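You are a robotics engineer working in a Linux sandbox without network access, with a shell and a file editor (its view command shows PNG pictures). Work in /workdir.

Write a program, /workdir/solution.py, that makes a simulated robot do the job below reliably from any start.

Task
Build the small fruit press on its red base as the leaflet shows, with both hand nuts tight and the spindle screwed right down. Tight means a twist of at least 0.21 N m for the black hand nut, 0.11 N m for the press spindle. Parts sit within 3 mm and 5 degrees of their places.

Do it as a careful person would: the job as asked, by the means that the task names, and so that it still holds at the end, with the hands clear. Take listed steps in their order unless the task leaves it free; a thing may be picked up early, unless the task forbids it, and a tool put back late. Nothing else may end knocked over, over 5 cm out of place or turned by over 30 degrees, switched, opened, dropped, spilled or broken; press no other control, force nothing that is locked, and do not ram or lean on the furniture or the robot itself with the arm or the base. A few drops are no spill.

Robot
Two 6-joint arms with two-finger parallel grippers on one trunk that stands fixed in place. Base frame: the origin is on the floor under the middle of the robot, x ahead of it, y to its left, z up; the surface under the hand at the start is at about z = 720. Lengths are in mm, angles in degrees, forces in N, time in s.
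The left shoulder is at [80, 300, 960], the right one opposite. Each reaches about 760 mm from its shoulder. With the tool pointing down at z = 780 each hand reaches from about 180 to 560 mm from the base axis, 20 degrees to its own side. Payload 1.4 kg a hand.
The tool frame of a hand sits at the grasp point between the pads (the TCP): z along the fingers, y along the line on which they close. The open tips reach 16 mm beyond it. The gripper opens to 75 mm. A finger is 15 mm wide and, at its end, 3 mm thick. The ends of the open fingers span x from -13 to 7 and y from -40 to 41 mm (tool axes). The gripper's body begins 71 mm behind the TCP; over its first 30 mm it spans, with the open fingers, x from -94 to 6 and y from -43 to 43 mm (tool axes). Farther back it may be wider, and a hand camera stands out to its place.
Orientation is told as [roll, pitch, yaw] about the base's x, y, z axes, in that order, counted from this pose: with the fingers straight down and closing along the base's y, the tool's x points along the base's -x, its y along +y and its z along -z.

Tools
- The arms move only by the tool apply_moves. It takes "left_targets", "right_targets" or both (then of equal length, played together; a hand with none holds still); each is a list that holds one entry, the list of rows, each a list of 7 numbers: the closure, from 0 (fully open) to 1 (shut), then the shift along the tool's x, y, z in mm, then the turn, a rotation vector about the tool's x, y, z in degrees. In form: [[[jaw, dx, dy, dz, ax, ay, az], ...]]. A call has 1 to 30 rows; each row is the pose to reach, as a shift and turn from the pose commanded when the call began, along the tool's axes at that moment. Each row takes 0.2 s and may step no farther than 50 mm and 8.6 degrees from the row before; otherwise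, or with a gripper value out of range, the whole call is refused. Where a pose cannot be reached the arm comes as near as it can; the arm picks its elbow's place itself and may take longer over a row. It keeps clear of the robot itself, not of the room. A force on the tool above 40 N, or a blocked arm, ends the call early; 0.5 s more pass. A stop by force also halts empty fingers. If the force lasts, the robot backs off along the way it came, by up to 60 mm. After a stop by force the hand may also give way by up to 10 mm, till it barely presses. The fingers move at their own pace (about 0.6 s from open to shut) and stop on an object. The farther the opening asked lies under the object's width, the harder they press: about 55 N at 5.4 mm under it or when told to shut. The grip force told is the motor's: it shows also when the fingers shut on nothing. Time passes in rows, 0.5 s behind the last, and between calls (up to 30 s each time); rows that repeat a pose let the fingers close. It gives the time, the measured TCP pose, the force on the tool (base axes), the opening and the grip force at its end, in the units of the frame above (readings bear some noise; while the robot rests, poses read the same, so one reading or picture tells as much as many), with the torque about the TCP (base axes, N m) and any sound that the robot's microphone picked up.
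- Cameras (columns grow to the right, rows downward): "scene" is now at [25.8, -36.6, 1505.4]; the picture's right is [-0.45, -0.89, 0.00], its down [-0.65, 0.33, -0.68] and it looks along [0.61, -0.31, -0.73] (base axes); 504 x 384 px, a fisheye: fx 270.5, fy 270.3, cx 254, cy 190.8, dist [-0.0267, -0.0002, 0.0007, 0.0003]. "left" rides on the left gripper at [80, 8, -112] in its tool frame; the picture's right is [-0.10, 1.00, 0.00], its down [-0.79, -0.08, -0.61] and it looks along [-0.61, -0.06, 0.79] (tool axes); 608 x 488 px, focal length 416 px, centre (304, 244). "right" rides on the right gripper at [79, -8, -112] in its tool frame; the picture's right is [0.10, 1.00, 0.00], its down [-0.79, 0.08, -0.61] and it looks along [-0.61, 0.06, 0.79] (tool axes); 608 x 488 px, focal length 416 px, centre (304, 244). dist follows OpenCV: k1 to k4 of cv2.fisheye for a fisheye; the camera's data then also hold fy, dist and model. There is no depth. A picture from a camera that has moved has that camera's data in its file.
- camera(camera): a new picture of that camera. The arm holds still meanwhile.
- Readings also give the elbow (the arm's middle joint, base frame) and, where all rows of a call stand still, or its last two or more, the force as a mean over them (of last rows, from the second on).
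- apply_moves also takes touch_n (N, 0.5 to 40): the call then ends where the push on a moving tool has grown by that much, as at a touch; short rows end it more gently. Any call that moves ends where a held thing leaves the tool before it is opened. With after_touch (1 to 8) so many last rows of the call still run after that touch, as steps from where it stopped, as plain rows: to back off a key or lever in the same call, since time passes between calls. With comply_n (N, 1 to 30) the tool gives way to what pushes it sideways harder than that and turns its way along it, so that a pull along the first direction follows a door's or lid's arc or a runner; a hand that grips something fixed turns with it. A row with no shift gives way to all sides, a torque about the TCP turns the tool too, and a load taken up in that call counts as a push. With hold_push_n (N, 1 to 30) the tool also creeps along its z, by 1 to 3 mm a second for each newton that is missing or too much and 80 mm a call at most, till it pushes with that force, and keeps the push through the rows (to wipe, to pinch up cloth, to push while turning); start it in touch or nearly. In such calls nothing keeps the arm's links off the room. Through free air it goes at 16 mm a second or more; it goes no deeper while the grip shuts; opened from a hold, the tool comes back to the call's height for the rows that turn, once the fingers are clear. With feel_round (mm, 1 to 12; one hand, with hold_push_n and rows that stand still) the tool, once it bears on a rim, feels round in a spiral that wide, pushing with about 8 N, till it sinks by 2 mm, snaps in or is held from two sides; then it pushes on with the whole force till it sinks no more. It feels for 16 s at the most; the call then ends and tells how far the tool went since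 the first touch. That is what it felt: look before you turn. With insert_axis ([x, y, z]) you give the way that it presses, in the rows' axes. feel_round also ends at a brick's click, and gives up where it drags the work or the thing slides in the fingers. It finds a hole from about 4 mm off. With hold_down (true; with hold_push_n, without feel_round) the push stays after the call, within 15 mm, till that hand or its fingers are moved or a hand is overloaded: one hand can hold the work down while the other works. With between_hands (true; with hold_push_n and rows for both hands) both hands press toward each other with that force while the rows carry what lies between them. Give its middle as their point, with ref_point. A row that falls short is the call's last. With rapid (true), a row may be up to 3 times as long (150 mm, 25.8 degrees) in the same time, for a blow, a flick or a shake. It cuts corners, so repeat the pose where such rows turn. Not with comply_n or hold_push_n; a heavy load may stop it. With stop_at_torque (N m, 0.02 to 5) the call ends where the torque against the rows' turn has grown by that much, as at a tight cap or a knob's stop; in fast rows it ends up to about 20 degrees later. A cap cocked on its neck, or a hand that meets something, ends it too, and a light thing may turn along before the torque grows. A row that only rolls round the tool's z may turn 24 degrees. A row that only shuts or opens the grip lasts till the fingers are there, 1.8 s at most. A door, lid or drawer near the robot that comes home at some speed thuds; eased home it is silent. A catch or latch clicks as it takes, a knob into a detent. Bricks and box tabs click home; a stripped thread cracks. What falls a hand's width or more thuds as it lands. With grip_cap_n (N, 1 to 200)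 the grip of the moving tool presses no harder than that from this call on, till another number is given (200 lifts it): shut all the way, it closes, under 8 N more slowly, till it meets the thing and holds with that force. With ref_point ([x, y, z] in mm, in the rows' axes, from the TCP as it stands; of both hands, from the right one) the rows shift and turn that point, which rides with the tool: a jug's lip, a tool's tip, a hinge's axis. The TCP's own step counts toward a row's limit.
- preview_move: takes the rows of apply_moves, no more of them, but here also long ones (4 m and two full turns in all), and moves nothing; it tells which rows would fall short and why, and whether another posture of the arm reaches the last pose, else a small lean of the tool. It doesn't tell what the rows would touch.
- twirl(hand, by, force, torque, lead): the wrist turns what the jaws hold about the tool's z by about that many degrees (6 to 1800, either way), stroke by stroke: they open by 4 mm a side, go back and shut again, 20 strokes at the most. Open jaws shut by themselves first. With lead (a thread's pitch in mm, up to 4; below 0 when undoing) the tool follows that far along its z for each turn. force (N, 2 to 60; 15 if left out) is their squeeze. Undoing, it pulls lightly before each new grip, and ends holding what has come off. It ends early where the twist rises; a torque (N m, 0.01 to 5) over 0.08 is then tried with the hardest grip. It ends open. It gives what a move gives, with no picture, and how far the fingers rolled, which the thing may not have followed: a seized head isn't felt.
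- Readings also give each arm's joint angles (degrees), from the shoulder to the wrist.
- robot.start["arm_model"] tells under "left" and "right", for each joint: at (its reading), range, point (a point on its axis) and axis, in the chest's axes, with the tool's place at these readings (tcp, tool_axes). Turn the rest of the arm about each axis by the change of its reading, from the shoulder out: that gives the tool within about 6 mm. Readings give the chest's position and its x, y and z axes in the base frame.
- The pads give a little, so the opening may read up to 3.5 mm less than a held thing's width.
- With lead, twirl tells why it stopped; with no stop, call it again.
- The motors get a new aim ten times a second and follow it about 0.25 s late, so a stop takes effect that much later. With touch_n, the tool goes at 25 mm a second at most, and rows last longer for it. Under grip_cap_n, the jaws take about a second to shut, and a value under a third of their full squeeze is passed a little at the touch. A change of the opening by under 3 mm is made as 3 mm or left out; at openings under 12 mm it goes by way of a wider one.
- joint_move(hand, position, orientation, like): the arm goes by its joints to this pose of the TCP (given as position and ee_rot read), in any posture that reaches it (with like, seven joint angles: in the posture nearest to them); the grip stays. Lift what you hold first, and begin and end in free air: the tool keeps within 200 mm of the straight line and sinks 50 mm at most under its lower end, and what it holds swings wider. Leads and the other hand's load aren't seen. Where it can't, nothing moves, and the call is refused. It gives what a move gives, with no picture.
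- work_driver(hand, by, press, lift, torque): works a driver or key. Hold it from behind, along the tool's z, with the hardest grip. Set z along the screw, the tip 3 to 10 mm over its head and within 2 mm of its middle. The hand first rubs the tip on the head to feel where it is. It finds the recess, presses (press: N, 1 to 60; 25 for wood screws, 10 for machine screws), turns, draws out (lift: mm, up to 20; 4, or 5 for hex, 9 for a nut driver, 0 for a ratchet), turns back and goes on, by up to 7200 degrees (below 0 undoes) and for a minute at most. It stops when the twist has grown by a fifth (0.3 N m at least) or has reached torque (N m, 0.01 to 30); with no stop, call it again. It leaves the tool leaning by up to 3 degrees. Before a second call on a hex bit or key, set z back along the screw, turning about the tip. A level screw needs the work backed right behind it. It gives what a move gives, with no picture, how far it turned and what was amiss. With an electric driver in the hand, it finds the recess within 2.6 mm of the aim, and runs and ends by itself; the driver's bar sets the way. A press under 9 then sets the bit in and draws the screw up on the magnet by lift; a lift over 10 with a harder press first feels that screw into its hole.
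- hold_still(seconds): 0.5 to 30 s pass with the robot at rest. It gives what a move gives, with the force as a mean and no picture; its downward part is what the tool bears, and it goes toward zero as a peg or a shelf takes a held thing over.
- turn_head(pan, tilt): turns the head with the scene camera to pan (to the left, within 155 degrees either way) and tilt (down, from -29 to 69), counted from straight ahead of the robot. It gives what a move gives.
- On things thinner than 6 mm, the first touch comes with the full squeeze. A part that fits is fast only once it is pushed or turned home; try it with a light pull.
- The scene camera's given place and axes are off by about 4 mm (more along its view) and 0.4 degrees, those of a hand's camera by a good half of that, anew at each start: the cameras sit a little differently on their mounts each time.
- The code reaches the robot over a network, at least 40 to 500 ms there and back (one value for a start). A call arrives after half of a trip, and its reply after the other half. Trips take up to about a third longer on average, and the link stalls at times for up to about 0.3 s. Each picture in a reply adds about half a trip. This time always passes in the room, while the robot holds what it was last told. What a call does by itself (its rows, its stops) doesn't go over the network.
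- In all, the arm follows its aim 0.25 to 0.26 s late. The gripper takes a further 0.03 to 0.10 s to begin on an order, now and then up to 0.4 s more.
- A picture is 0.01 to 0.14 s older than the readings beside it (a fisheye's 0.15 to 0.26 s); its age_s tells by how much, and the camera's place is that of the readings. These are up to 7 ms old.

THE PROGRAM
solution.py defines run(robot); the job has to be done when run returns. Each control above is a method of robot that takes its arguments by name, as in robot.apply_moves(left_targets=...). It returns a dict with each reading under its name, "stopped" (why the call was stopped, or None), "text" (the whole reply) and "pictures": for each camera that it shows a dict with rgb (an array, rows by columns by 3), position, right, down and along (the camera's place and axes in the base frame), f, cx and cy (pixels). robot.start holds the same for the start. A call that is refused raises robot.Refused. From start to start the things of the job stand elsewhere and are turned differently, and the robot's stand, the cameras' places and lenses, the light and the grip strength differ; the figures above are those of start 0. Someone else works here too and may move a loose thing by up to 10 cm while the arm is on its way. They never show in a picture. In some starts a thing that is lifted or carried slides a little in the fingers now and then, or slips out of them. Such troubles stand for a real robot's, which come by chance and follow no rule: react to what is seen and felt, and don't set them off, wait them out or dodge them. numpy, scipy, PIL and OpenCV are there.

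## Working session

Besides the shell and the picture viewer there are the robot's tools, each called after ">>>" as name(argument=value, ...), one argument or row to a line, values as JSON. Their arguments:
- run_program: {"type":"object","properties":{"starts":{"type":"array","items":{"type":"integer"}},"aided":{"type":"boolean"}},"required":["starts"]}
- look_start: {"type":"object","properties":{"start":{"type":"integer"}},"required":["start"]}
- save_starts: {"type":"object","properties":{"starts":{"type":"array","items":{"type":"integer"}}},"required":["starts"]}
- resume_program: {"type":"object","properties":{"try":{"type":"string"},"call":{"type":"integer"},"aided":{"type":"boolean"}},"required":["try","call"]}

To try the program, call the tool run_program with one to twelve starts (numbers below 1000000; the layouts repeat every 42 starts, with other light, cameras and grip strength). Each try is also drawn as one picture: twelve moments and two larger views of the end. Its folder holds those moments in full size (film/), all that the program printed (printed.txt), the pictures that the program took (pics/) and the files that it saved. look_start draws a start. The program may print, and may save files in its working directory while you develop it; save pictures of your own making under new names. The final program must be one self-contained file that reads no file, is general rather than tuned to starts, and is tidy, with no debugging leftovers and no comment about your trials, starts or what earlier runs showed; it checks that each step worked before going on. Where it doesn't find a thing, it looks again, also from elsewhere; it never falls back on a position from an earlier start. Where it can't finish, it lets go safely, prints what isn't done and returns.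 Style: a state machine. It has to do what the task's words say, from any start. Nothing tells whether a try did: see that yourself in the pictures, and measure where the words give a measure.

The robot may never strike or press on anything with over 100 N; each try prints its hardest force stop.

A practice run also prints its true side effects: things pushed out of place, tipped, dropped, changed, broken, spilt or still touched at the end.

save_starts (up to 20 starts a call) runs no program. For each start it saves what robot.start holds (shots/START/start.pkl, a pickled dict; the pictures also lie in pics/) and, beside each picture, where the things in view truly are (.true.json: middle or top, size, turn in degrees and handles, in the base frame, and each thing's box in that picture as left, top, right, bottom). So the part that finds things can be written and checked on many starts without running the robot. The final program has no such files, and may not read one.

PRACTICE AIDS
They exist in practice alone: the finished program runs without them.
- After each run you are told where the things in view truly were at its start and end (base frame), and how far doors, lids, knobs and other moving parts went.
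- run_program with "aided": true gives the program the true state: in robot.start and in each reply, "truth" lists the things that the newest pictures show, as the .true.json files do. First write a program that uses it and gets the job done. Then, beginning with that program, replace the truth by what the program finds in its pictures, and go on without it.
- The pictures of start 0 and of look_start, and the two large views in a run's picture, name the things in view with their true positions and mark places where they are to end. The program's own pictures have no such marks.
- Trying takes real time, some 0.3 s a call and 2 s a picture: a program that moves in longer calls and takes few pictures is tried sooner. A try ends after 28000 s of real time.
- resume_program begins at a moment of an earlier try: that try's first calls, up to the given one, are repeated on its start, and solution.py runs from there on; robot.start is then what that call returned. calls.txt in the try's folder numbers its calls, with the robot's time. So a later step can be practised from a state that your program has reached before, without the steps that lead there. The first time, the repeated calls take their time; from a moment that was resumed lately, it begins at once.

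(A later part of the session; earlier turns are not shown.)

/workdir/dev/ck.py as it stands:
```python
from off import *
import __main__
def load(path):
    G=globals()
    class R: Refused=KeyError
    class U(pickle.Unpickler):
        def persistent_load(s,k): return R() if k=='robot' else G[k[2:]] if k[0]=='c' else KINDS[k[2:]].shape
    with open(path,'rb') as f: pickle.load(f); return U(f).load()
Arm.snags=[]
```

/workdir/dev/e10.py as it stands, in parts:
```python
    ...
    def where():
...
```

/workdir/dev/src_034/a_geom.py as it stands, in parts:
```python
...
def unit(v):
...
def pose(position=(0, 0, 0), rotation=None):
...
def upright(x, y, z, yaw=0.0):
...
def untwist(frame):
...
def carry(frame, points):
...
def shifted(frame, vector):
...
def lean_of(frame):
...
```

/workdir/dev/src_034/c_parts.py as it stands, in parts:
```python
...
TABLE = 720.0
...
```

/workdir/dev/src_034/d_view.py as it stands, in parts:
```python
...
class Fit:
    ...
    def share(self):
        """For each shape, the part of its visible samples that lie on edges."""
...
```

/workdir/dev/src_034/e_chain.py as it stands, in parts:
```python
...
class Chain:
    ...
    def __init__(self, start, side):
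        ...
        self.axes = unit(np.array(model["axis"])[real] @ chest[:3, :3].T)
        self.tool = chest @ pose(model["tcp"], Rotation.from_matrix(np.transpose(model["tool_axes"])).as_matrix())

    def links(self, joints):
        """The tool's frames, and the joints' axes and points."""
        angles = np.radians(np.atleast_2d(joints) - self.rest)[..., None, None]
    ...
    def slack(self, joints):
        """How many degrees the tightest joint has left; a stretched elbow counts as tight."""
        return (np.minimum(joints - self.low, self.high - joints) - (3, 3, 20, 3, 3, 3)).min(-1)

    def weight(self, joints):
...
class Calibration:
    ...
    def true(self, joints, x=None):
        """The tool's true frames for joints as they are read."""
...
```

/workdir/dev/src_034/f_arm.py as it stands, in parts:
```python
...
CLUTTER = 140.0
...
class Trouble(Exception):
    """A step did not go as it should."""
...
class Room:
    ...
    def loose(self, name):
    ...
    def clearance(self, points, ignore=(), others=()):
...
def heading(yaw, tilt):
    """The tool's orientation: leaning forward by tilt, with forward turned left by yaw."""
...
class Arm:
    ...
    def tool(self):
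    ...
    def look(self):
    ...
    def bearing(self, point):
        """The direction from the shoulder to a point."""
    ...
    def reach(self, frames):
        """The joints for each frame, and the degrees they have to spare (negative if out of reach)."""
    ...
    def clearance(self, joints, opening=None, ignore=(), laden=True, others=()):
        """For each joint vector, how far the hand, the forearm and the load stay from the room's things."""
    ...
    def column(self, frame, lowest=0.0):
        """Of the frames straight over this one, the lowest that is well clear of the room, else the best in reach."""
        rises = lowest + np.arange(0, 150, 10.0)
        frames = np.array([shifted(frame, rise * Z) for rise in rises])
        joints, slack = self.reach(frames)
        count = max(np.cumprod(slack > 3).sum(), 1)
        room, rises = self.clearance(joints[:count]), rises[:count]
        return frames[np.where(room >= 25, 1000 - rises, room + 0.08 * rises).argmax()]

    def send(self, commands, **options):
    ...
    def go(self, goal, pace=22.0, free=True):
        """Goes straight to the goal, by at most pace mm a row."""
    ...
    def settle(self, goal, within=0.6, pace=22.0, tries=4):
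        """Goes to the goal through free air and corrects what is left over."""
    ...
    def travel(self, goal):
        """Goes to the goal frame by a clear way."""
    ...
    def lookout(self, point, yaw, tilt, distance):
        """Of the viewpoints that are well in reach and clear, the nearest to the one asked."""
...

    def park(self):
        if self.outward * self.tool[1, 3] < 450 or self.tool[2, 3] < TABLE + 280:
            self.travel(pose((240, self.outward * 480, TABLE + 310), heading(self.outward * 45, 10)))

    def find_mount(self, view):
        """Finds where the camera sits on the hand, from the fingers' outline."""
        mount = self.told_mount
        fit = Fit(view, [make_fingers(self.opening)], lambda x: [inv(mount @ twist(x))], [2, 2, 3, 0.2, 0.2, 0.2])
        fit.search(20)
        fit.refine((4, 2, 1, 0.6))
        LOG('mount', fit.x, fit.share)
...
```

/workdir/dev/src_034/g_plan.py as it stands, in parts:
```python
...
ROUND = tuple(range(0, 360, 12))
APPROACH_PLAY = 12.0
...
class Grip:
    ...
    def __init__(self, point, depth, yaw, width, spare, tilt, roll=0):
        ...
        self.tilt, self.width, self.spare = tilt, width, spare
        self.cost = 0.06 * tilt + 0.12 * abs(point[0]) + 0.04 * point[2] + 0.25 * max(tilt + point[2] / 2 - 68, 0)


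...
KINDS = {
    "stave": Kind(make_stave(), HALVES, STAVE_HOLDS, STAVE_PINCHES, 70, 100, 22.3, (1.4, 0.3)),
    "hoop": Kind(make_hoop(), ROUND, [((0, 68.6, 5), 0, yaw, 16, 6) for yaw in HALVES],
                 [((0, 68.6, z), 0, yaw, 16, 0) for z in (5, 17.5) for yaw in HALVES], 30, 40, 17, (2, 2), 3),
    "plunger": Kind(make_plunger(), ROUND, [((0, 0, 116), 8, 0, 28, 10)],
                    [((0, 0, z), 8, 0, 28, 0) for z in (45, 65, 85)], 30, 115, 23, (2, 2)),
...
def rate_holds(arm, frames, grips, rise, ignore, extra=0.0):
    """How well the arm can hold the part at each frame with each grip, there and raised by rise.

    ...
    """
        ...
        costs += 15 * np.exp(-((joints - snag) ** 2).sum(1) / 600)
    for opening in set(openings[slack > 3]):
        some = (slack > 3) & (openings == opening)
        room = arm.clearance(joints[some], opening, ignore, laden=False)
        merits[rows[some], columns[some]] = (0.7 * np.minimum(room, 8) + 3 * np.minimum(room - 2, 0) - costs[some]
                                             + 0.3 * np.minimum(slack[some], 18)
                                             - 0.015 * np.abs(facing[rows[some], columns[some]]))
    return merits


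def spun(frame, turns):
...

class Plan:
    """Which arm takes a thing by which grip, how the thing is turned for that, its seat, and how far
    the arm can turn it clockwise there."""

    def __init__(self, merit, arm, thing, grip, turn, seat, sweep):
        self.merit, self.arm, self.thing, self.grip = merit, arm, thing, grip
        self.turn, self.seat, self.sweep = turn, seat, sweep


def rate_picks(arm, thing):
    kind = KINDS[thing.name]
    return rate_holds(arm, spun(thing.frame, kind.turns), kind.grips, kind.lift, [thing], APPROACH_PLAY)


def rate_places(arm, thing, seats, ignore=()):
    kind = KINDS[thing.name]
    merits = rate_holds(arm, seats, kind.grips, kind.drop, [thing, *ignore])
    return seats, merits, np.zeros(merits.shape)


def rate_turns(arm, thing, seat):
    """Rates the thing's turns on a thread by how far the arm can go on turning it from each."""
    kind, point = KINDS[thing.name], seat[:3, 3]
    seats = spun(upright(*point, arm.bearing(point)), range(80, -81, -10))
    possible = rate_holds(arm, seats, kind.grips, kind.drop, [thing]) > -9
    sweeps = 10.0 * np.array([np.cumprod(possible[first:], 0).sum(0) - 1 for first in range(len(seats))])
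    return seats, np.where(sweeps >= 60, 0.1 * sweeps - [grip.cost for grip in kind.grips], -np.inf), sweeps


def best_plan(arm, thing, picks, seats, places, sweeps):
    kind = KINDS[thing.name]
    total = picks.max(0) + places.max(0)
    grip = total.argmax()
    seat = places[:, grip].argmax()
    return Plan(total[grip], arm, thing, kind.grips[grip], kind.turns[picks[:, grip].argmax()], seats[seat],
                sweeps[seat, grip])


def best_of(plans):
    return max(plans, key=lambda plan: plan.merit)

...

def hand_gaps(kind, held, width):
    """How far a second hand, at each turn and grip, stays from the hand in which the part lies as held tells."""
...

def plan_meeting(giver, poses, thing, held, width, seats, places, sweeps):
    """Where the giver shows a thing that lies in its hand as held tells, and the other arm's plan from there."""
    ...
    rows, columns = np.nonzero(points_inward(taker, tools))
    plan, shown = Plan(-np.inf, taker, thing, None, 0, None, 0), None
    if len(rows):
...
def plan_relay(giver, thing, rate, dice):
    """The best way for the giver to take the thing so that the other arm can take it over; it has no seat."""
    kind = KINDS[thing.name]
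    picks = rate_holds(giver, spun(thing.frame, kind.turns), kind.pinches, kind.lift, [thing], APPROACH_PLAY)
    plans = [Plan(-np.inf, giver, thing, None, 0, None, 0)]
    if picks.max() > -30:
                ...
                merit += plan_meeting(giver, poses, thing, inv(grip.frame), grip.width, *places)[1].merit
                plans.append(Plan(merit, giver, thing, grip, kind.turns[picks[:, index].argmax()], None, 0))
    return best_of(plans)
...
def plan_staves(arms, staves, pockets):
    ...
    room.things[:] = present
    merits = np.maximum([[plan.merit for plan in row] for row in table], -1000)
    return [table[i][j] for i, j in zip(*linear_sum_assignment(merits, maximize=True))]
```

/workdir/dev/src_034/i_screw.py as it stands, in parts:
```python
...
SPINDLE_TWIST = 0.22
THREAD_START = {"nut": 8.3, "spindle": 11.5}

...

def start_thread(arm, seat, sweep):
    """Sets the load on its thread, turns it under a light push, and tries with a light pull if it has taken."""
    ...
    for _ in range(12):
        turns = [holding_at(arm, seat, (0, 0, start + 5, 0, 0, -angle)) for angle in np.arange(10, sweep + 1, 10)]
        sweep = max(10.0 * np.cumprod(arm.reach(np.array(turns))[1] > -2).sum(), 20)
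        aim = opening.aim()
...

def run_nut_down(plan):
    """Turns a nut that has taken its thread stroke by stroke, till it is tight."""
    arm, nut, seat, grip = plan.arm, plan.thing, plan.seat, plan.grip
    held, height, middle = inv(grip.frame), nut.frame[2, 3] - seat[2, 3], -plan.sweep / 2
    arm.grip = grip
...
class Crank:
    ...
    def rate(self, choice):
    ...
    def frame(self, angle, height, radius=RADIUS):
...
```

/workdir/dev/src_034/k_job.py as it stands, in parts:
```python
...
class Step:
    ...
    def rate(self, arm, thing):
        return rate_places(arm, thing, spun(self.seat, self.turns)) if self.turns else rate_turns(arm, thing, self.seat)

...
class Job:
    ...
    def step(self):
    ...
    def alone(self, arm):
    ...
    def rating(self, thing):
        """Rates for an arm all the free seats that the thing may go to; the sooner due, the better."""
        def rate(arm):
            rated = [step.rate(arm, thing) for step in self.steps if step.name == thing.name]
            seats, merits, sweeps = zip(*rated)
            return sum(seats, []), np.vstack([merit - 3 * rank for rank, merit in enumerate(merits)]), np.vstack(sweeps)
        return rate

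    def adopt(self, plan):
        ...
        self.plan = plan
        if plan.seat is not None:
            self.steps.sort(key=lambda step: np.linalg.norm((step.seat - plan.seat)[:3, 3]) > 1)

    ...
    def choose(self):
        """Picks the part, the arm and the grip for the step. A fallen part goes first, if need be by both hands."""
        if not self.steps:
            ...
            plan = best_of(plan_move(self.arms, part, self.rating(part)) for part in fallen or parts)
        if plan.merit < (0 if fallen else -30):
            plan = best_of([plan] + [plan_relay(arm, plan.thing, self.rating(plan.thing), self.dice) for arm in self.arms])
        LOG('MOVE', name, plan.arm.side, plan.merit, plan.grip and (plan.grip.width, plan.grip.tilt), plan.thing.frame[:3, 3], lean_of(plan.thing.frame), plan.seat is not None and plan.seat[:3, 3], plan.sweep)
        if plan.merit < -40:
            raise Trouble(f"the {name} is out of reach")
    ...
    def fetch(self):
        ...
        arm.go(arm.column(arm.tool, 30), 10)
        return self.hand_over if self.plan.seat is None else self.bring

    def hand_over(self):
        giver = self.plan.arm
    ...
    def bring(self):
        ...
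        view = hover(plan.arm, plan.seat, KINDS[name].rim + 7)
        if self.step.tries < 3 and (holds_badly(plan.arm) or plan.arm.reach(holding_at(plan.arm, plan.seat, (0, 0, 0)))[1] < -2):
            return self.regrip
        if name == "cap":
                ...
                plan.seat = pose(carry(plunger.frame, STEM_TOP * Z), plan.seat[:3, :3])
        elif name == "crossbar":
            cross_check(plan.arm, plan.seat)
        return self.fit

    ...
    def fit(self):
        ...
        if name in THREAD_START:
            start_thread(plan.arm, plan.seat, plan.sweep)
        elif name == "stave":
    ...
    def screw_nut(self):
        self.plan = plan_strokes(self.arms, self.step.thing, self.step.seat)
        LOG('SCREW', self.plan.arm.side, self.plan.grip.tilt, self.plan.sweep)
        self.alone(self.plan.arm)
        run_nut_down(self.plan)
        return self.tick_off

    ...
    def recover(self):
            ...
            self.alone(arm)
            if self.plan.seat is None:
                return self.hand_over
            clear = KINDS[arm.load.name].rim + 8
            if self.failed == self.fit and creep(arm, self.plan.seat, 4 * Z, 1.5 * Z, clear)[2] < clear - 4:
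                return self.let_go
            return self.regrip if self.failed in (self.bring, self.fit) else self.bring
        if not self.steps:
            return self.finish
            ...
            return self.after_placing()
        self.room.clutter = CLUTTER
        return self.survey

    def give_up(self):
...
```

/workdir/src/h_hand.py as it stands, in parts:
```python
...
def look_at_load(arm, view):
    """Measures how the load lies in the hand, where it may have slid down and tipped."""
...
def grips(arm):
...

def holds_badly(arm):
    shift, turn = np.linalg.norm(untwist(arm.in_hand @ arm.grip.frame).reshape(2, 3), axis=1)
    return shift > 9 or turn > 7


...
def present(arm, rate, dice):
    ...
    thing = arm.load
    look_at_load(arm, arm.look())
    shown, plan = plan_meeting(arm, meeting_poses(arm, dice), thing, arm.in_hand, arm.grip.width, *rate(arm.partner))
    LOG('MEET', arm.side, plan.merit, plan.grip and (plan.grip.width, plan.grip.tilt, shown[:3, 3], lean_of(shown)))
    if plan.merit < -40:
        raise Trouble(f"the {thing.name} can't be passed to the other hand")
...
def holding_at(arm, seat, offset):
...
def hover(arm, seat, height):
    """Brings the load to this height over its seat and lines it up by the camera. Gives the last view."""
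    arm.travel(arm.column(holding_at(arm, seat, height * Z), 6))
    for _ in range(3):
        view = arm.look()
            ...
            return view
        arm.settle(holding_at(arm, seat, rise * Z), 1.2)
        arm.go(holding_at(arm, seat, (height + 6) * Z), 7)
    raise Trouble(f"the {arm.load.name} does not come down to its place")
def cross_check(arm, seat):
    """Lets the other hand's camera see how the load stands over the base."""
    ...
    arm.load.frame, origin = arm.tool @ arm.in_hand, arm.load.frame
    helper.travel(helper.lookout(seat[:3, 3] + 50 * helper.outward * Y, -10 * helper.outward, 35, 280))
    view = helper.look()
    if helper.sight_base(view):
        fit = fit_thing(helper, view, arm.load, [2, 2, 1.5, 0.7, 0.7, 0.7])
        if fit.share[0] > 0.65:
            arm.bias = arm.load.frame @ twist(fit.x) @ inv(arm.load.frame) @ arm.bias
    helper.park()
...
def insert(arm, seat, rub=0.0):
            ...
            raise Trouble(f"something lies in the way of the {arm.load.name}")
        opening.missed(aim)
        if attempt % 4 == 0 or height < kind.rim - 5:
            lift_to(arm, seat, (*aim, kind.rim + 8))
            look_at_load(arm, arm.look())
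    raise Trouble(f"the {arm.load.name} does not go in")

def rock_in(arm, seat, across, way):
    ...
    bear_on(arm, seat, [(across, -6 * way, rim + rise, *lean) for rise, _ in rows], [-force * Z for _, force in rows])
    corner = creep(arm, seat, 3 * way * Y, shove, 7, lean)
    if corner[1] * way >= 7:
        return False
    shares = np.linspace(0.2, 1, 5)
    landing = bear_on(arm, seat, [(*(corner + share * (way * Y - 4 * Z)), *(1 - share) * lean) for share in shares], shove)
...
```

```bash
cd /workdir; python3 - <<'E'
def sub(f,a,b,n=1):
    s=open(f).read(); assert s.count(a)>=1,(f,a); open(f,'w').write(s.replace(a,b,n))
# 1 slack
sub('src/e_chain.py','''        self.tool = chest @ pose(model["tcp"], Rotation.from_matrix(np.transpose(model["tool_axes"])).as_matrix())
''','''        self.tool = chest @ pose(model["tcp"], Rotation.from_matrix(np.transpose(model["tool_axes"])).as_matrix())
        upper, lower = unit(np.diff(self.points[1:4], axis=0))
        self.straight = self.rest[2] - np.degrees(np.arccos(upper @ lower))
''')
sub('src/e_chain.py','''        """How many degrees the tightest joint has left; a stretched elbow counts as tight."""
        return (np.minimum(joints - self.low, self.high - joints) - (3, 3, 20, 3, 3, 3)).min(-1)
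''','''        """How many degrees the tightest joint has left; at the elbow, 1.5 mm left to stretch count as one."""
        stretch = 0.013 * np.maximum(joints[..., 2] - self.straight, 0) ** 2
        return np.minimum(np.minimum(joints - self.low, self.high - joints).min(-1), stretch) - 3
''')
sub('src/f_arm.py','''        """Of the frames straight over this one, the lowest that is well clear of the room, else the best in reach."""
        rises = lowest + np.arange(0, 150, 10.0)
        frames = np.array([shifted(frame, rise * Z) for rise in rises])
        joints, slack = self.reach(frames)
        count = max(np.cumprod(slack > 3).sum(), 1)
        room, rises = self.clearance(joints[:count]), rises[:count]
        return frames[np.where(room >= 25, 1000 - rises, room + 0.08 * rises).argmax()]
''','''        """Of the frames straight over this one, the lowest that is high enough and well clear, else the best in reach."""
        rises = np.arange(6, lowest + 150, 10.0)
        frames = np.array([shifted(frame, rise * Z) for rise in rises])
        joints, slack = self.reach(frames)
        count = max(np.cumprod(slack > min(slack[0] - 3, 2)).sum(), 1)
        room, rises = np.minimum(self.clearance(joints[:count]), 25), rises[:count]
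        return frames[np.where((room == 25) & (rises >= lowest), 1000 - rises, room + 0.08 * rises).argmax()]
''')
sub('src/f_arm.py','''        if self.outward * self.tool[1, 3] < 450 or self.tool[2, 3] < TABLE + 280:
''','''        if self.outward * self.tool[1, 3] < 450 or self.tool[2, 3] < TABLE + 280:
''')
# plans
s=open('src/g_plan.py').read()
s=s.replace('''                                             + 0.3 * np.minimum(slack[some], 18)
''','''                                             + 0.3 * np.minimum(slack[some], 18) + 0.4 * np.minimum(slack[some] - 9, 0)
''').replace("set(openings[slack > 3])","set(openings[slack > 1])").replace("some = (slack > 3) &","some = (slack > 1) &")
a=s.index("class Plan:"); b=s.index("def hand_gaps(")
s=s[:a]+'''class Plan:
    """Which arm takes a thing by which grip, how the thing is turned for that, and where it brings it.

    That is its seat, if the plan is final; else a place on the way, or None for the other hand.
    """

    def __init__(self, merit, arm, thing, grip=None, turn=0, seat=None, final=False):
        self.merit, self.arm, self.thing, self.grip = merit, arm, thing, grip
        self.turn, self.seat, self.final = turn, seat, final


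def rate_picks(arm, thing):
    kind = KINDS[thing.name]
    return rate_holds(arm, spun(thing.frame, kind.turns), kind.grips, kind.lift, [thing], APPROACH_PLAY)


def rate_places(arm, thing, seats, ignore=()):
    kind = KINDS[thing.name]
    return seats, rate_holds(arm, seats, kind.grips, kind.drop, [thing, *ignore])


def rate_turns(arm, thing, seat, sweep):
    """Rates the thing's turns on a thread by how well the arm can turn it on by this sweep from each."""
    point, count = seat[:3, 3], sweep // 10
    seats, merits = rate_places(arm, thing, spun(upright(*point, arm.bearing(point)), range(80, -81, -10)))
    return seats[:-count], np.array([merits[first:first + count + 1].min(0) for first in range(len(seats) - count)])


def best_plan(arm, thing, picks, seats, places):
    kind = KINDS[thing.name]
    total = picks.max(0) + places.max(0)
    grip = total.argmax()
    turn, seat = kind.turns[picks[:, grip].argmax()], seats[places[:, grip].argmax()]
    return Plan(total[grip], arm, thing, kind.grips[grip], turn, seat, True)


def best_of(plans):
    return max(plans, key=lambda plan: plan.merit)


def plan_move(arms, thing, rate):
    """The best way for one of the arms to bring the thing to one of the places that rate(arm) tells."""
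    return best_of(best_plan(arm, thing, rate_picks(arm, thing), *rate(arm)) for arm in arms)


def plan_shift(arms, thing, rate):
    """The best way to stand the thing on a free place from which it is easier to bring to its seat."""
    room, kind, plans = arms[0].room, KINDS[thing.name], [Plan(-np.inf, arms[0], thing)]
    rated, picks, origin = {arm: rate(arm) for arm in arms}, [rate_picks(arm, thing) for arm in arms], thing.frame
    for place in room.flat_places:
        if room.clearance(carry(place, kind.shape.points + 14 * Z)).min() > 8:
            plan = best_of(best_plan(arm, thing, pick, *rate_places(arm, thing, spun(place, range(0, 360, 30))))
                           for arm, pick in zip(arms, picks))
            thing.frame = place
            plan.merit, plan.final = min(plan.merit, plan_move(arms, thing, rated.get).merit) - 5, False
            thing.frame = origin
            plans.append(plan)
    return best_of(plans)


def plan_strokes(arms, thing, seat):
    """The best way for one of the arms to go on turning a thing that is on its thread, and the sweep of its strokes."""
    free = np.zeros((1, len(KINDS[thing.name].grips)))
    choices = [(best_plan(arm, thing, free, *rate_turns(arm, thing, seat, sweep)), sweep)
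               for arm in arms for sweep in (60, 90, 120, 140)]
    return max(choices, key=lambda choice: choice[0].merit + 0.1 * choice[1])


'''+s[b:]
s=s.replace("def plan_meeting(giver, poses, thing, held, width, seats, places, sweeps):","def plan_meeting(giver, poses, thing, held, width, seats, places):")
s=s.replace("Plan(-np.inf, taker, thing, None, 0, None, 0), None","Plan(-np.inf, taker, thing), None")
s=s.replace('''                seat = places[:, grip].argmax()
                plan = Plan(merits[best] - 12, taker, thing, kind.grips[grip], kind.turns[turn], seats[seat], sweeps[seat, grip])
''','''                seat = seats[places[:, grip].argmax()]
                plan = Plan(merits[best] - 12, taker, thing, kind.grips[grip], kind.turns[turn], seat, True)
''')
s=s.replace("[Plan(-np.inf, giver, thing, None, 0, None, 0)]","[Plan(-np.inf, giver, thing)]")
s=s.replace("kind.turns[picks[:, index].argmax()], None, 0))","kind.turns[picks[:, index].argmax()]))")
s=s.replace('''so that the other arm can take it over; it has no seat."""''','''so that the other arm can take it over."""''')
open('src/g_plan.py','w').write(s)
# job
sub('src/k_job.py',"else rate_turns(arm, thing, self.seat)","else rate_turns(arm, thing, self.seat, FIRST_TURN)")
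sub('src/k_job.py','''            rated = [step.rate(arm, thing) for step in self.steps if step.name == thing.name]
            seats, merits, sweeps = zip(*rated)
            return sum(seats, []), np.vstack([merit - 3 * rank for rank, merit in enumerate(merits)]), np.vstack(sweeps)
''','''            seats, merits = zip(*(step.rate(arm, thing) for step in self.steps if step.name == thing.name))
            return sum(seats, []), np.vstack([merit - 3 * rank for rank, merit in enumerate(merits)])
''')
sub('src/k_job.py',"        if plan.seat is not None:\n            self.steps.sort","        if plan.final:\n            self.steps.sort")
sub('src/k_job.py','''        if plan.merit < (0 if fallen else -30):
            plan = best_of([plan] + [plan_relay(arm, plan.thing, self.rating(plan.thing), self.dice) for arm in self.arms])
        LOG('MOVE', name, plan.arm.side, plan.merit, plan.grip and (plan.grip.width, plan.grip.tilt), plan.thing.frame[:3, 3], lean_of(plan.thing.frame), plan.seat is not None and plan.seat[:3, 3], plan.sweep)
''','''        thing, rate = plan.thing, self.rating(plan.thing)
        if plan.merit < 8 and name not in ("stave", "spindle"):
            plan = best_of([plan, plan_shift(self.arms, thing, rate)])
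        if plan.merit < -18:
            plan = best_of([plan] + [plan_relay(arm, thing, rate, self.dice) for arm in self.arms])
        LOG('MOVE', name, plan.arm.side, plan.merit, plan.grip and (plan.grip.width, plan.grip.tilt), plan.thing.frame[:3, 3], lean_of(plan.thing.frame), plan.seat is not None and plan.seat[:3, 3], 'final' if plan.final else 'shift')
''')
sub('src/k_job.py','''        """Picks the part, the arm and the grip for the step. A fallen part goes first, if need be by both hands."""''',
'''        """Picks the part, the arm and the grip for the step. A fallen part goes first.

        One that is awkward to bring goes by way of a free place, or of the other hand.
        """''')
sub('src/k_job.py','''        return self.hand_over if self.plan.seat is None else self.bring

''','''        return self.after_taking()

    def after_taking(self):
        return self.bring if self.plan.final else self.hand_over if self.plan.seat is None else self.shift

    def shift(self):
        set_down(self.plan.arm, self.plan.seat)
        return self.choose

''')
sub('src/k_job.py','''        if self.step.tries < 3 and (holds_badly(plan.arm) or plan.arm.reach(holding_at(plan.arm, plan.seat, (0, 0, 0)))[1] < -2):
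''','''        if self.step.tries < 4 and holds_badly(plan.arm, plan.seat):
''')
sub('src/k_job.py','''        elif name == "crossbar":
            cross_check(plan.arm, plan.seat)
''','''        elif name == "crossbar" or name in THREAD_START:
            cross_check(plan.arm, plan.seat)
''')
sub('src/k_job.py',"start_thread(plan.arm, plan.seat, plan.sweep)","start_thread(plan.arm, plan.seat)")
sub('src/k_job.py','''        self.plan = plan_strokes(self.arms, self.step.thing, self.step.seat)
        LOG('SCREW', self.plan.arm.side, self.plan.grip.tilt, self.plan.sweep)
        self.alone(self.plan.arm)
        run_nut_down(self.plan)
''','''        self.plan, sweep = plan_strokes(self.arms, self.step.thing, self.step.seat)
        LOG('SCREW', self.plan.arm.side, self.plan.grip.tilt, sweep, self.plan.merit)
        self.alone(self.plan.arm)
        run_nut_down(self.plan, sweep)
''')
sub('src/k_job.py','''            if self.plan.seat is None:
                return self.hand_over
            clear''','''            clear''')
sub('src/k_job.py','''            return self.regrip if self.failed in (self.bring, self.fit) else self.bring
''','''            return self.regrip if self.failed in (self.bring, self.fit, self.shift) else self.after_taking()
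''')
sub('src/k_job.py','''        self.room.clutter = CLUTTER
        return self.survey
''','''        for hand in (arm, arm.partner):
            hand.withdraw()
        self.room.clutter = CLUTTER
        return self.survey
''')
sub('src/f_arm.py','''    def park(self):
        if self.outward * self.tool[1, 3] < 450 or self.tool[2, 3] < TABLE + 280:
            self.travel(pose((240, self.outward * 480, TABLE + 310), heading(self.outward * 45, 10)))
''','''    def park(self):
        if self.outward * self.tool[1, 3] < 450 or self.tool[2, 3] < TABLE + 280:
            self.travel(pose((240, self.outward * 480, TABLE + 310), heading(self.outward * 45, 10)))

    def withdraw(self):
        """Parks by a way over whatever may stand about unseen."""
        if self.tool[2, 3] < TABLE + CLUTTER + 30:
            self.go(self.column(self.tool, TABLE + CLUTTER + 30 - self.tool[2, 3]), 15)
        self.park()
''')
# screwing
s=open('src/i_screw.py').read()
s=s.replace('''THREAD_START = {''','''FIRST_TURN = 70
THREAD_START = {''').replace("def start_thread(arm, seat, sweep):","def start_thread(arm, seat):")
s=s.replace("np.arange(10, sweep + 1, 10)]","range(10, FIRST_TURN + 1, 10)]").replace("[1] > -2).sum(), 20)","[1] > -1).sum(), 30)")
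s=s.replace('''        opening.missed(aim)
        look_at_load(arm, arm.look())
''','''        opening.missed(aim)
        check_load(arm, seat)
''')
s=s.replace("def run_nut_down(plan):","def run_nut_down(plan, sweep):").replace("-plan.sweep","-sweep")
open('src/i_screw.py','w').write(s)
# hand
sub('src/h_hand.py','''def holds_badly(arm):
    shift, turn = np.linalg.norm(untwist(arm.in_hand @ arm.grip.frame).reshape(2, 3), axis=1)
    return shift > 9 or turn > 7
''','''def holds_badly(arm, seat):
    """Tells if the load has slid so far in the fingers that it had better be taken anew for this seat."""
    shift, turn = np.linalg.norm(untwist(arm.in_hand @ arm.grip.frame).reshape(2, 3), axis=1)
    return shift > 9 or turn > 7 or arm.reach(holding_at(arm, seat, (KINDS[arm.load.name].rim + 7) * Z))[1] < -2


def check_load(arm, seat):
    look_at_load(arm, arm.look())
    if holds_badly(arm, seat):
        raise Trouble(f"the {arm.load.name} has slid in the fingers")
''')
sub('src/h_hand.py','''            lift_to(arm, seat, (*aim, kind.rim + 8))
            look_at_load(arm, arm.look())
''','''            lift_to(arm, seat, (*aim, kind.rim + 8))
            check_load(arm, seat)
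''')
sub('src/h_hand.py','''        look_at_load(arm, arm.look())
        if holds_badly(arm):
            break
''','''        check_load(arm, seat)
''')
sub('src/h_hand.py','''    corner = creep(arm, seat, 3 * way * Y, shove, 7, lean)
''','''    corner = creep(arm, seat, 3 * way * Y, shove, 7, lean)
    if abs(corner[0]) > 15:
        raise Trouble("the stave does not meet its pocket")
''')
sub('src/h_hand.py','''    arm.travel(arm.column(holding_at(arm, seat, height * Z), 6))
''','''    arm.travel(arm.column(holding_at(arm, seat, height * Z)))
''')
sub('src/h_hand.py','''        arm.settle(holding_at(arm, seat, rise * Z), 1.2)
''','''        frames = np.array([holding_at(arm, seat, level * Z) for level in np.arange(rise, height, -8)])
        arm.settle(frames[(arm.reach(frames)[1] > -1).argmax()], 1.2)
''')
sub('src/h_hand.py','''    helper.travel(helper.lookout(seat[:3, 3] + 50 * helper.outward * Y, -10 * helper.outward, 35, 280))
''','''    spot = seat[:3, 3] + (50 * helper.outward * Y if arm.load.name == "crossbar" else 20 * Z)
    helper.travel(helper.lookout(spot, -10 * helper.outward, 35, 280))
''')
sub('src/h_hand.py',"[2, 2, 1.5, 0.7, 0.7, 0.7])\n","[2, 2, 1.5, 0.7, 0.7, 0.01 if KINDS[arm.load.name].turns == ROUND else 0.7])\n")
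sub('src/h_hand.py','''        if fit.share[0] > 0.65:
            arm.bias''','''        if fit.found[0] >= 20 and fit.share[0] > 0.65:
            arm.bias''')
E
cat > dev/q4.py <<'E'
# plan the whole sequence from cal.pkl
from ck import *
import core,time
out=[]
def LOG(*a):
    if a[0]=='MOVE': out.append('%s%s%d%s:%.0f'%(a[1][:3] if a[1]!='stave' else 'WT'[a[4][0]<20],a[2][0],a[4][1],'' if a[-1]=='final' else '>',a[3]) if a[4] else a[1]+'XXX')
core.LOG=LOG
for f in sorted(glob.glob(f'/workdir/runs/{sys.argv[1]}/cal.pkl')):
    job=load(f); out.clear(); t0=time.time()
    if job.room.clutter: continue
    try:
      while job.steps:
        job.choose(); p=job.plan
        if p.seat is None: p.thing.frame=job.step.seat; out[-1]+='RELAY'
        else: p.thing.frame=p.seat
        if p.final or p.seat is None:
            if p.thing.name=='nut': q,sw=plan_strokes(job.arms,p.thing,job.step.seat); out[-1]+='(%s%d/%d)'%(q.arm.side[0],q.grip.tilt,sw)
            p.thing.built=True; job.steps.pop(0)
    except Trouble as t: out.append(str(t))
    print(f.split('/')[-2][-2:],' '.join(out),int(time.time()-t0),flush=True)
E
cd dev; (timeout 560 python3 q4.py '032*' > a1.txt 2>&1 & timeout 560 python3 q4.py '034*' > a2.txt 2>&1; wait); cat a1.txt a2.txt | cut -c1-260
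```

```text
Traceback (most recent call last):
  File "/workdir/dev/q4.py", line 13, in <module>
    job.choose(); p=job.plan
    ~~~~~~~~~~^^
  File "/workdir/src/k_job.py", line 139, in choose
    plan = plan_staves(self.arms, parts, [step.seat for step in self.steps if step.name == name][:len(parts)])[0]
           ~~~~~~~~~~~^^^^^^^^^^^^^^^^^^^^^^^^^^^^^^^^^^^^^^^^^^^^^^^^^^^^^^^^^^^^^^^^^^^^^^^^^^^^^^^^^^^^^^^^
  File "/workdir/src/g_plan.py", line 246, in plan_staves
    picks = [[rate_picks(arm, stave) for arm in arms] for stave in staves]
              ~~~~~~~~~~^^^^^^^^^^^^
  File "/workdir/src/g_plan.py", line 105, in rate_picks
    return rate_holds(arm, spun(thing.frame, kind.turns), kind.grips, kind.lift, [thing], APPROACH_PLAY)
  File "/workdir/src/g_plan.py", line 74, in rate_holds
    joints, slack = arm.reach(tools[rows, columns])
                    ~~~~~~~~~^^^^^^^^^^^^^^^^^^^^^^
  File "/workdir/src/f_arm.py", line 162, in reach
    return joints, np.where(miss < 0.2, np.minimum(self.chain.slack(joints), self.chain.slack(bent) + 3), -99.0)
                                                   ~~~~~~~~~~~~~~~~^^^^^^^^
  File "/workdir/src/e_chain.py", line 61, in slack
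    stretch = 0.013 * np.maximum(joints[..., 2] - self.straight, 0) ** 2
                                                  ^^^^^^^^^^^^^
AttributeError: 'Chain' object has no attribute 'straight'
Traceback (most recent call last):
  File "/workdir/dev/q4.py", line 13, in <module>
    job.choose(); p=job.plan
    ~~~~~~~~~~^^
  File "/workdir/src/k_job.py", line 139, in choose
    plan = plan_staves(self.arms, parts, [step.seat for step in self.steps if step.name == name][:len(parts)])[0]
           ~~~~~~~~~~~^^^^^^^^^^^^^^^^^^^^^^^^^^^^^^^^^^^^^^^^^^^^^^^^^^^^^^^^^^^^^^^^^^^^^^^^^^^^^^^^^^^^^^^^
  File "/workdir/src/g_plan.py", line 246, in plan_staves
    picks = [[rate_picks(arm, stave) for arm in arms] for stave in staves]
              ~~~~~~~~~~^^^^^^^^^^^^
  File "/workdir/src/g_plan.py", line 105, in rate_picks
    return rate_holds(arm, spun(thing.frame, kind.turns), kind.grips, kind.lift, [thing], APPROACH_PLAY)
  File "/workdir/src/g_plan.py", line 74, in rate_holds
    joints, slack = arm.reach(tools[rows, columns])
                    ~~~~~~~~~^^^^^^^^^^^^^^^^^^^^^^
  File "/workdir/src/f_arm.py", line 162, in reach
    return joints, np.where(miss < 0.2, np.minimum(self.chain.slack(joints), self.chain.slack(bent) + 3), -99.0)
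                                                   ~~~~~~~~~~~~~~~~^^^^^^^^
  File "/workdir/src/e_chain.py", line 61, in slack
    stretch = 0.013 * np.maximum(joints[..., 2] - self.straight, 0) ** 2
                                                  ^^^^^^^^^^^^^
AttributeError: 'Chain' object has no attribute 'straight'
```

```bash
cd /workdir/dev; echo "Chain.straight=13.8" >> ck.py; (timeout 560 python3 q4.py '032*' > a1.txt 2>&1 & timeout 560 python3 q4.py '034*' > a2.txt 2>&1; wait); cat a1.txt a2.txt | cut -c1-260
```

```text
Traceback (most recent call last):
  File "/workdir/dev/q4.py", line 13, in <module>
    job.choose(); p=job.plan
    ~~~~~~~~~~^^
  File "/workdir/src/k_job.py", line 144, in choose
    plan = best_of([plan, plan_shift(self.arms, thing, rate)])
                          ~~~~~~~~~~^^^^^^^^^^^^^^^^^^^^^^^^
  File "/workdir/src/g_plan.py", line 141, in plan_shift
    for place in room.flat_places:
                 ^^^^^^^^^^^^^^^^
AttributeError: 'Room' object has no attribute 'flat_places'
31 Wr30:12 Wr35:9 Wr40:3 Wr5:11 Wl30:11 Wr30:-4 Wr30:-5 Tr10:2 Tr25:8 Tl35:3 hoor15:7 plur25:2 capr35:15 cror35:11 nutl35:14(l50/120) nutl0>:9 nutr35:14(r50/140) spil50:2 26
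32 Wr30:12 Wr30:11 Wr40:5 Wr5:12 Wl30:12 Wr30:-3 Wr30:-4 Tr10:4 Wl20:5 Tl30:6 hoor15:7 plur20:3 capl30:16 cror30:11 nutl25:15(l40/120) nutr40:12(r40/140) spil45:5 22
33 Wr30:12 Wr35:7 Tr40:4 Wr5:11 Wl25:12 Wr30:-4 Wr30:-4 Tr10:2 Wl20:6 Tl25:6 hoor15:7 plur35:-6 capl30:12 cror30:11 nutl25:15(l35/120) nutl5>:9 nutr20:14(r50/140) spil45:7 33
34 Wr30:12 Wl40:7 Wl10:4 Wr5:12 Wl25:12 Wr30:-3 Wr30:-4 Tr10:4 Wl20:6 Tl25:8 hoor15:7 plur30:-3 capl30:16 cror30:11 nutl20:16(l50/140) nutl5>:9 nutr15:14(r45/140) spil40:8 37
35 Wr30:12 Wr35:7 Tl40:3 Wr5:12 Wl25:12 Wr30:-4 Wr30:-4 Tr10:3 Tr25:9 Tl30:6 hoor15:7 plur20:3 capl30:16 cror30:11 nutl25:15(l50/140) nutl20>:9 nutr20:14(r45/140) spil45:7 34
36 Wr30:12 Wr30:11 Tl40:2 Wr5:13 Wl30:10 Tr40:-7 Wr30:-3 Tr10:5 Wl25:5 Tl30:6 hoor15:7 plur20:3 capl30:16 cror25:11 nutl25:15(l40/120) nutl5>:9 nutr15:14(r40/140) spil45:6 36
37 Wr30:11 Wr35:7 Tl40:3 Wr10:8 Wl25:12 Wr35:-5 Wr35:-6 Wl45:-12 Tr20:8 Tl25:7 hoor15:7 plur25:2 capl30:16 cror35:10 nutl25:15(l50/140) nutl15>:8 nutr20:13(r50/140) spil45:7 33
38 Wr30:12 Wl40:4 Tr40:4 Wr5:10 Wl25:12 Wr30:-4 Wr30:-5 Tr10:1 Tr25:9 Tl25:7 hoor15:7 plur35:-6 capl30:16 cror35:10 nutl25:15(l35/120) nutr50:11(r50/140) spil40:7 38
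```

```bash
cd /workdir; grep -h SCREW runs/03[124]*/log.txt | awk '{print $3,$4,$5}' | sort | uniq -c | tr '\n' ';'; python3 - <<'E'
def sub(f,a,b,n=1):
    s=open(f).read(); assert s.count(a)>=1,(f,a); open(f,'w').write(s.replace(a,b,n))
sub('src/g_plan.py',"""        self.cost = 0.06 * tilt + 0.12 * abs(point[0]) + 0.04 * point[2] + 0.25 * max(tilt + point[2] / 2 - 68, 0)
""","""        self.cost = 0.06 * tilt + 0.12 * abs(point[0]) + 0.04 * point[2] + 0.25 * max(tilt + point[2] / 2 - 68, tilt - 38, 0)
""")
sub('src/g_plan.py',"""    free = np.zeros((1, len(KINDS[thing.name].grips)))
    choices = [(best_plan(arm, thing, free,""","""    steepness = np.array([[-0.1 * grip.tilt for grip in KINDS[thing.name].grips]])
    choices = [(best_plan(arm, thing, steepness,""")
sub('src/g_plan.py',"""    merits = np.maximum([[plan.merit for plan in row] for row in table], -1000)
    return [table[i][j] for i, j in zip(*linear_sum_assignment(merits, maximize=True))]""","""    risks = np.exp(np.maximum([[plan.merit for plan in row] for row in table], -100) / -10)
    return [table[i][j] for i, j in zip(*linear_sum_assignment(risks))]""")
sub('src/k_job.py',"plan.merit < 8 and","plan.merit < 10 and")
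E
cat >> dev/ck.py <<'E'
_load=load
def load(path):
    job=_load(path)
    if not hasattr(job.room,'flat_places'): job.room.flat_places=[t.frame for t in job.room.things if t.name in ("hoop","plunger","crossbar","cap","nut") and not t.built]
    return job
E
cd dev;  (timeout 560 python3 q4.py '032*' > a1.txt 2>&1 & timeout 560 python3 q4.py '034*' > a2.txt 2>&1; wait); cat a1.txt a2.txt | cut -c1-260
```

```text
      3 left 25 140.0;      2 left 30 140.0;      1 left 35 120.0;      5 left 35 140.0;      2 left 40 140.0;      2 right 15 140.0;      1 right 15 160.0;      1 right 20 140.0;      1 right 20 150.0;      4 right 20 160.0;      1 right 25 160.0;      1 right 30 150.0;     16 right 5 160.0;19 Wr30:12 Wr35:9 Wr40:3 Wr5:10 Wl30:12 Wr30:-4 Wr30:-4 Tr10:2 Wl20:6 Tl30:6 hoor15:7 plur20:3 capl30:16 cror35:11 nutl25:15(l35/120) nutl5>:9 nutr20:14(r30/120) spil45:5 56
20 Wr30:12 Wr35:9 Wr40:4 Wr5:12 Wl25:12 Wr30:-2 Wr30:-3 Tr10:6 Wl20:6 Tl30:6 hoor15:7 plur30:-1 capr30:17 cror25:11 nutl25:15(l35/120) nutl0>:10 nutr30:15(r15/140) spil45:5 49
21 Wr30:12 Wr35:9 Tl40:3 Wr5:10 Wl25:12 Wr30:-4 Wr30:-5 Tr10:2 Tr25:9 Tl30:6 hoor15:7 plur25:2 capl30:13 cror30:10 nutl25:15(l35/120) nutl15>:9 nutr20:14(r25/120) spil45:6 47
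22 Wr30:12 Wr35:7 Tr40:4 Wr10:9 Wl25:12 Wr30:-5 Wr30:-5 Tr10:1 Wl20:6 Tl25:7 hoor15:7 plur25:2 capl30:17 cror35:11 nutl25:15(l35/120) nutl5>:9 nutr20:14(r30/120) spil45:7 42
23 Wr30:12 Wr35:8 Tl40:3 Wr5:12 Wl25:12 Wr30:-3 Wr30:-3 Tr10:5 Wl20:6 Tl30:6 hoor15:7 plur25:2 capl30:16 cror30:11 nutl25:15(l35/120) nutl10>:9 nutr15:14(r20/140) spil45:6 40
24 Wr35:10 Wr30:11 Wr0:6 Wr5:13 Wl25:12 Wr30:-2 Wr30:-2 Tr10:7 Wl20:6 Tl30:6 hoor15:7 plur25:-0 capl30:12 cror25:12 nutl20:16(l30/120) nutl15>:10 nutr15:15(r15/140) spil40:8 38
25 Wr30:11 Wr35:7 Tl40:3 Wr10:8 Wr15:12 Wr35:-5 Wr35:-6 Wl45:-13 Tr25:8 Tl30:6 hoor15:7 plur35:-6 capr30:16 cror35:9 nutl25:15(l35/120) nutl0>:10 nutr30:15(r30/120) spil45:6 40
26 Wr30:11 Wr30:11 Wr40:4 Wr5:12 Wl25:12 Wr30:-3 Wr30:-4 Tr10:4 Wl20:6 Tl25:7 hoor15:7 plur35:-4 capl30:17 cror30:11 nutl25:15(l35/120) nutl10>:9 nutr15:14(r25/120) spil45:7 38
27 Wr30:11 Wr30:12 Wr40:5 Wr5:13 Wl30:12 Wr30:-2 Wr30:-2 Tr10:7 Wl20:5 Tl30:6 hoor15:7 plur35:-4 capl30:16 cror30:12 nutl25:15(l40/120) nutl0>:9 nutr15:14(r15/140) spil45:5 33
28 Wr35:10 Wr30:12 Wr40:4 Wr5:12 Wl25:12 Wr30:-2 Wr30:-3 Tr10:6 Tr25:8 Tl25:7 hoor15:7 capl30:17 cror30:12 nutl25:15(l35/120) nutl0>:10 nutr15:15(r15/140) spil45:7 28
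29 Wr30:13 Wr35:7 Tl40:3 Wr5:12 Wl25:12 Wr30:-3 Wr30:-4 Tr10:4 Tr25:8 Tl30:6 hoor15:7 plur20:4 capl30:16 cror25:10 nutl25:15(l35/120) nutl0>:9 nutr35:14(r20/140) spil45:5 32
30 Wr30:11 Wr30:10 Tr40:4 Wr5:12 Wl25:12 Wr30:-3 Wr30:-4 Tr10:3 Wl20:6 Tl30:6 hoor15:7 plur20:3 capl30:13 cror30:11 nutl25:15(l35/120) nutl10>:8 nutr20:13(r25/120) spil45:6 32
31 Wr30:12 Wr35:9 Wr40:3 Wr5:10 Wl30:11 Wr30:-4 Wr30:-5 Tr10:2 Tr25:8 Tl35:3 hoor15:7 plur25:2 capr35:15 cror35:11 nutl35:14(l35/90) nutl0>:9 nutr35:14(r30/120) spil50:2 47
32 Wr30:12 Wr30:11 Wr40:5 Wr5:12 Wl30:12 Wr30:-3 Wr30:-4 Tr10:4 Wl20:5 Tl30:6 hoor15:7 plur20:3 capl30:16 cror30:11 nutl25:15(l35/120) nutr40:11(r20/140) spil45:5 42
33 Wr30:12 Wr35:7 Tr40:4 Wr5:10 Wl25:12 Wr30:-4 Wr30:-4 Tr10:2 Wl20:6 Tl25:6 hoor15:7 plur35:-6 capl30:12 cror30:11 nutl25:15(l35/120) nutl5>:9 nutr20:14(r25/120) spil45:7 48
34 Wr30:12 Wl40:7 Wl10:4 Wr5:11 Wl25:12 Wr30:-3 Wr30:-4 Tr10:4 Wl20:6 Tl25:8 hoor15:7 plur30:-3 capl30:16 cror30:11 nutl20:16(l30/120) nutl5>:9 nutr15:14(r25/120) spil40:8 44
35 Wr30:12 Wr35:7 Tl40:3 Wr5:11 Wl25:12 Wr30:-4 Wr30:-4 Tr10:3 Tr25:9 Tl30:6 hoor15:7 plur20:3 capl30:16 cror30:11 nutl25:15(l35/120) nutl20>:9 nutr20:14(r25/120) spil45:7 41
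36 Wr30:12 Wl45:4 Tl40:2 Wr5:11 Wl30:10 Wr30:-3 Wr30:-3 Tr10:5 Wl25:5 Tl30:6 hoor15:7 plur20:3 capl30:16 cror25:11 nutl25:15(l35/120) nutl5>:9 nutr15:14(r20/140) spil45:6 38
37 Wr30:11 Wr35:7 Tl40:3 Wr10:8 Wl25:12 Wr35:-5 Wr35:-6 Wl45:-12 Tr20:8 Tl25:7 hoor15:7 plur25:2 capl30:16 cror35:10 nutl25:15(l35/120) nutl15>:8 nutr20:13(r30/120) spil45:7 40
38 Wr30:12 Wr35:7 Tr40:4 Wr5:10 Wl25:12 Wr30:-4 Wr30:-5 Tr10:1 Wl20:6 Tl25:7 hoor15:7 plur35:-6 capl30:16 cror35:10 nutl25:15(l35/120) nutl0>:9 nutr20:14(r30/120) spil40:7 43
```

```bash
cd /workdir; grep -h -A1 "STOCK" runs/032_start28/log.txt | cut -c1-100,380-700| head; grep -h "STOCK missing \[.[a-z]" runs/03[24]*/log.txt | cut -c1-50 | head; grep -A7 "find plunger" runs/032_start28/log.txt | head -24 | cut -c1-100; cat > dev/q5.py <<'E'
from ck import *
import core
job=load('/workdir/runs/034_start37/cal.pkl')
for k in range(7):
    job.choose(); p=job.plan; p.thing.frame=p.seat; p.thing.built=True; job.steps.pop(0)
job.choose(); p=job.plan; arm=p.arm
print(p.thing.frame[:3,3],p.seat[:3,3],p.grip.tilt,p.grip.cost,[t.frame[:3,3] for t in job.room.loose('stave')])
for nm,F,rise,ex in (('pick',p.thing.frame@upright(0,0,0,p.turn)@p.grip.frame,70,12),('place',p.seat@p.grip.frame,100,0)):
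    j,s=arm.reach(F); print(nm,s,arm.reach(pose(rise*Z)@F)[1],arm.clearance(j,p.grip.width+p.grip.spare+ex,[p.thing],False),j)
for st in job.room.loose('stave'):
    for a in job.arms:
        for s in job.steps[:3]:
            q=plan_move([a],st,lambda arm:s.rate(arm,st)); print(st.frame[:2,3],a.side,s.seat[:2,3],round(q.merit,1),q.grip.width,q.grip.tilt)
E
cd dev; python3 q5.py
```

```text
206 STOCK missing ['plunger'] [('sta', 395, 108, 728, 0), ('sta', 438, 111, 728, 0), ('sta', 481, 1125, 1), ('nut', 435, 247, 726, 1), ('spi', 506, 232, 725, -1), ('cap', 317, 238, 725, 0)]
206   TRUE [('plunger', 691, -329, 789, -70, 0)]
--
325 STOCK missing ['plunger'] [('sta', 395, 108, 728, 0), ('sta', 438, 111, 728, 0), ('sta', 481, 1125, 1), ('nut', 435, 246, 726, 1), ('spi', 506, 232, 725, -1), ('cap', 317, 238, 725, 0)]
325   TRUE [('plunger', 691, -329, 789, -70, 0)]
--
444 STOCK missing ['plunger'] [('sta', 395, 108, 728, 0), ('sta', 438, 110, 728, 0), ('sta', 481, 1126, 1), ('nut', 377, 224, 726, 1), ('spi', 506, 232, 725, -1), ('cap', 317, 238, 725, 0)]
444   TRUE [('plunger', 691, -329, 789, -70, 0)]
1197 STOCK missing ['plunger'] [('cro', 309, -140,
206 STOCK missing ['plunger'] [('sta', 395, 108, 7
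325 STOCK missing ['plunger'] [('sta', 395, 108, 7
444 STOCK missing ['plunger'] [('sta', 395, 108, 7
1044 STOCK missing ['stave'] [('sta', 454, 135, 72
1304 STOCK missing ['stave'] [('sta', 454, 135, 72
1539 STOCK missing ['stave'] [('sta', 454, 135, 72
1792 STOCK missing ['stave'] [('sta', 454, 135, 72
180   find plunger
185    exam [ 677.7  -330.24  720.  ] 0.0 197 441 0.43 1.0
185    exam [507.7  232.26 720.  ] 0.0 159 521 0.3 0.92
186    exam [350.2  232.26 720.  ] 0.0 74 316 0.23 0.99
186    exam [630.2  207.26 720.  ] 0.0 115 501 0.22 0.89
187    exam [462.7  234.76 720.  ] 0.0 97 391 0.24 0.89
187   find nut
192    exam [435.2  247.26 726.  ] 0.0 80 91 0.78 1.0
--
304   find plunger
309    exam [ 677.7  -332.74  720.  ] 0.0 404 877 0.45 0.99
310    exam [677.7   77.26 720.  ] 0.0 332 894 0.37 0.69
310    exam [502.7  232.26 720.  ] 0.0 291 1069 0.27 0.92
310    exam [410.2  232.26 720.  ] 0.0 207 802 0.25 0.96
311    exam [672.7  104.76 720.  ] 0.0 309 825 0.37 0.75
311   find nut
314    exam [435.2  247.26 726.  ] 0.0 258 291 0.85 1.0
--
427   find plunger
431    exam [ 677.7  -325.24  720.  ] 0.0 403 987 0.4 1.0
431    exam [505.2  232.26 720.  ] 0.0 231 882 0.26 0.91
432    exam [410.2  234.76 720.  ] 0.0 164 721 0.22 0.96
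432    exam [670.2   77.26 720.  ] 0.0 322 974 0.33 0.63
432    exam [ 427.7  -392.74  720.  ] 0.0 164 642 0.25 0.94
[541.24 143.23 728.  ] [ 492.02 -119.7   746.  ] 45 12.129999999999999 [array([455.54, 136.05, 728.  ]), array([541.24, 143.23, 728.  ]), array([ 386.66, -229.73,  728.  ])]
pick 64.82400703792003 65.2943257163647 [36.07] [ 22.92  33.49 106.18  -3.51 108.75  20.34]
place 34.76284632326463 14.805177340496307 [0.85] [ 39.74  52.07  67.7   17.03  66.94 -24.04]
[455.54 136.05] left [ 492.02 -119.7 ] -12.5 31 45
[455.54 136.05] left [420.51 -21.18] 5.4 31 20
[455.54 136.05] left [420.48 -96.42] 6.9 12 25
[455.54 136.05] right [ 492.02 -119.7 ] -156.0 12 45
[455.54 136.05] right [420.51 -21.18] -6.1 31 45
[455.54 136.05] right [420.48 -96.42] -4.1 31 45
[541.24 143.23] left [ 492.02 -119.7 ] -12.4 31 45
[541.24 143.23] left [420.51 -21.18] 5.5 31 20
[541.24 143.23] left [420.48 -96.42] 6.8 12 25
[541.24 143.23] right [ 492.02 -119.7 ] -inf 31 0
[541.24 143.23] right [420.51 -21.18] -inf 31 0
[541.24 143.23] right [420.48 -96.42] -inf 31 0
[ 386.66 -229.73] left [ 492.02 -119.7 ] -inf 31 0
[ 386.66 -229.73] left [420.51 -21.18] -inf 31 0
[ 386.66 -229.73] left [420.48 -96.42] -47.0 12 45
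[ 386.66 -229.73] right [ 492.02 -119.7 ] -14.1 12 15
[ 386.66 -229.73] right [420.51 -21.18] 8.4 12 20
[ 386.66 -229.73] right [420.48 -96.42] 5.6 31 20
```

```bash
cd /workdir; python3 - <<'E'
import json,glob,collections,numpy as np
R=collections.defaultdict(list)
for f in glob.glob('shots/*/pics/*.true.json'):
    j=json.load(open(f)); T=j if isinstance(j,list) else j.get('things',j)
    for t in T:
        c=t.get('centre') or t.get('middle') or t.get('top')
        if c: R[t['name']].append(c)
for k,v in R.items():
    v=np.array(v); print(k[:28].ljust(28),len(v),v.min(0)[:2],v.max(0)[:2])
E
```

```text
brass thrust cap             120 [298. 207.] [483. 259.]
oak stave                    1200 [ 312. -252.] [629. 153.]
iron hoop                    120 [ 354. -399.] [ 437. -362.]
wooden plunger               114 [ 542. -409.] [ 691. -329.]
red crossbar                 120 [ 300. -157.] [340.  31.]
black hand nut               240 [358. 196.] [601. 268.]
press spindle                6 [553. 237.] [646. 251.]
```

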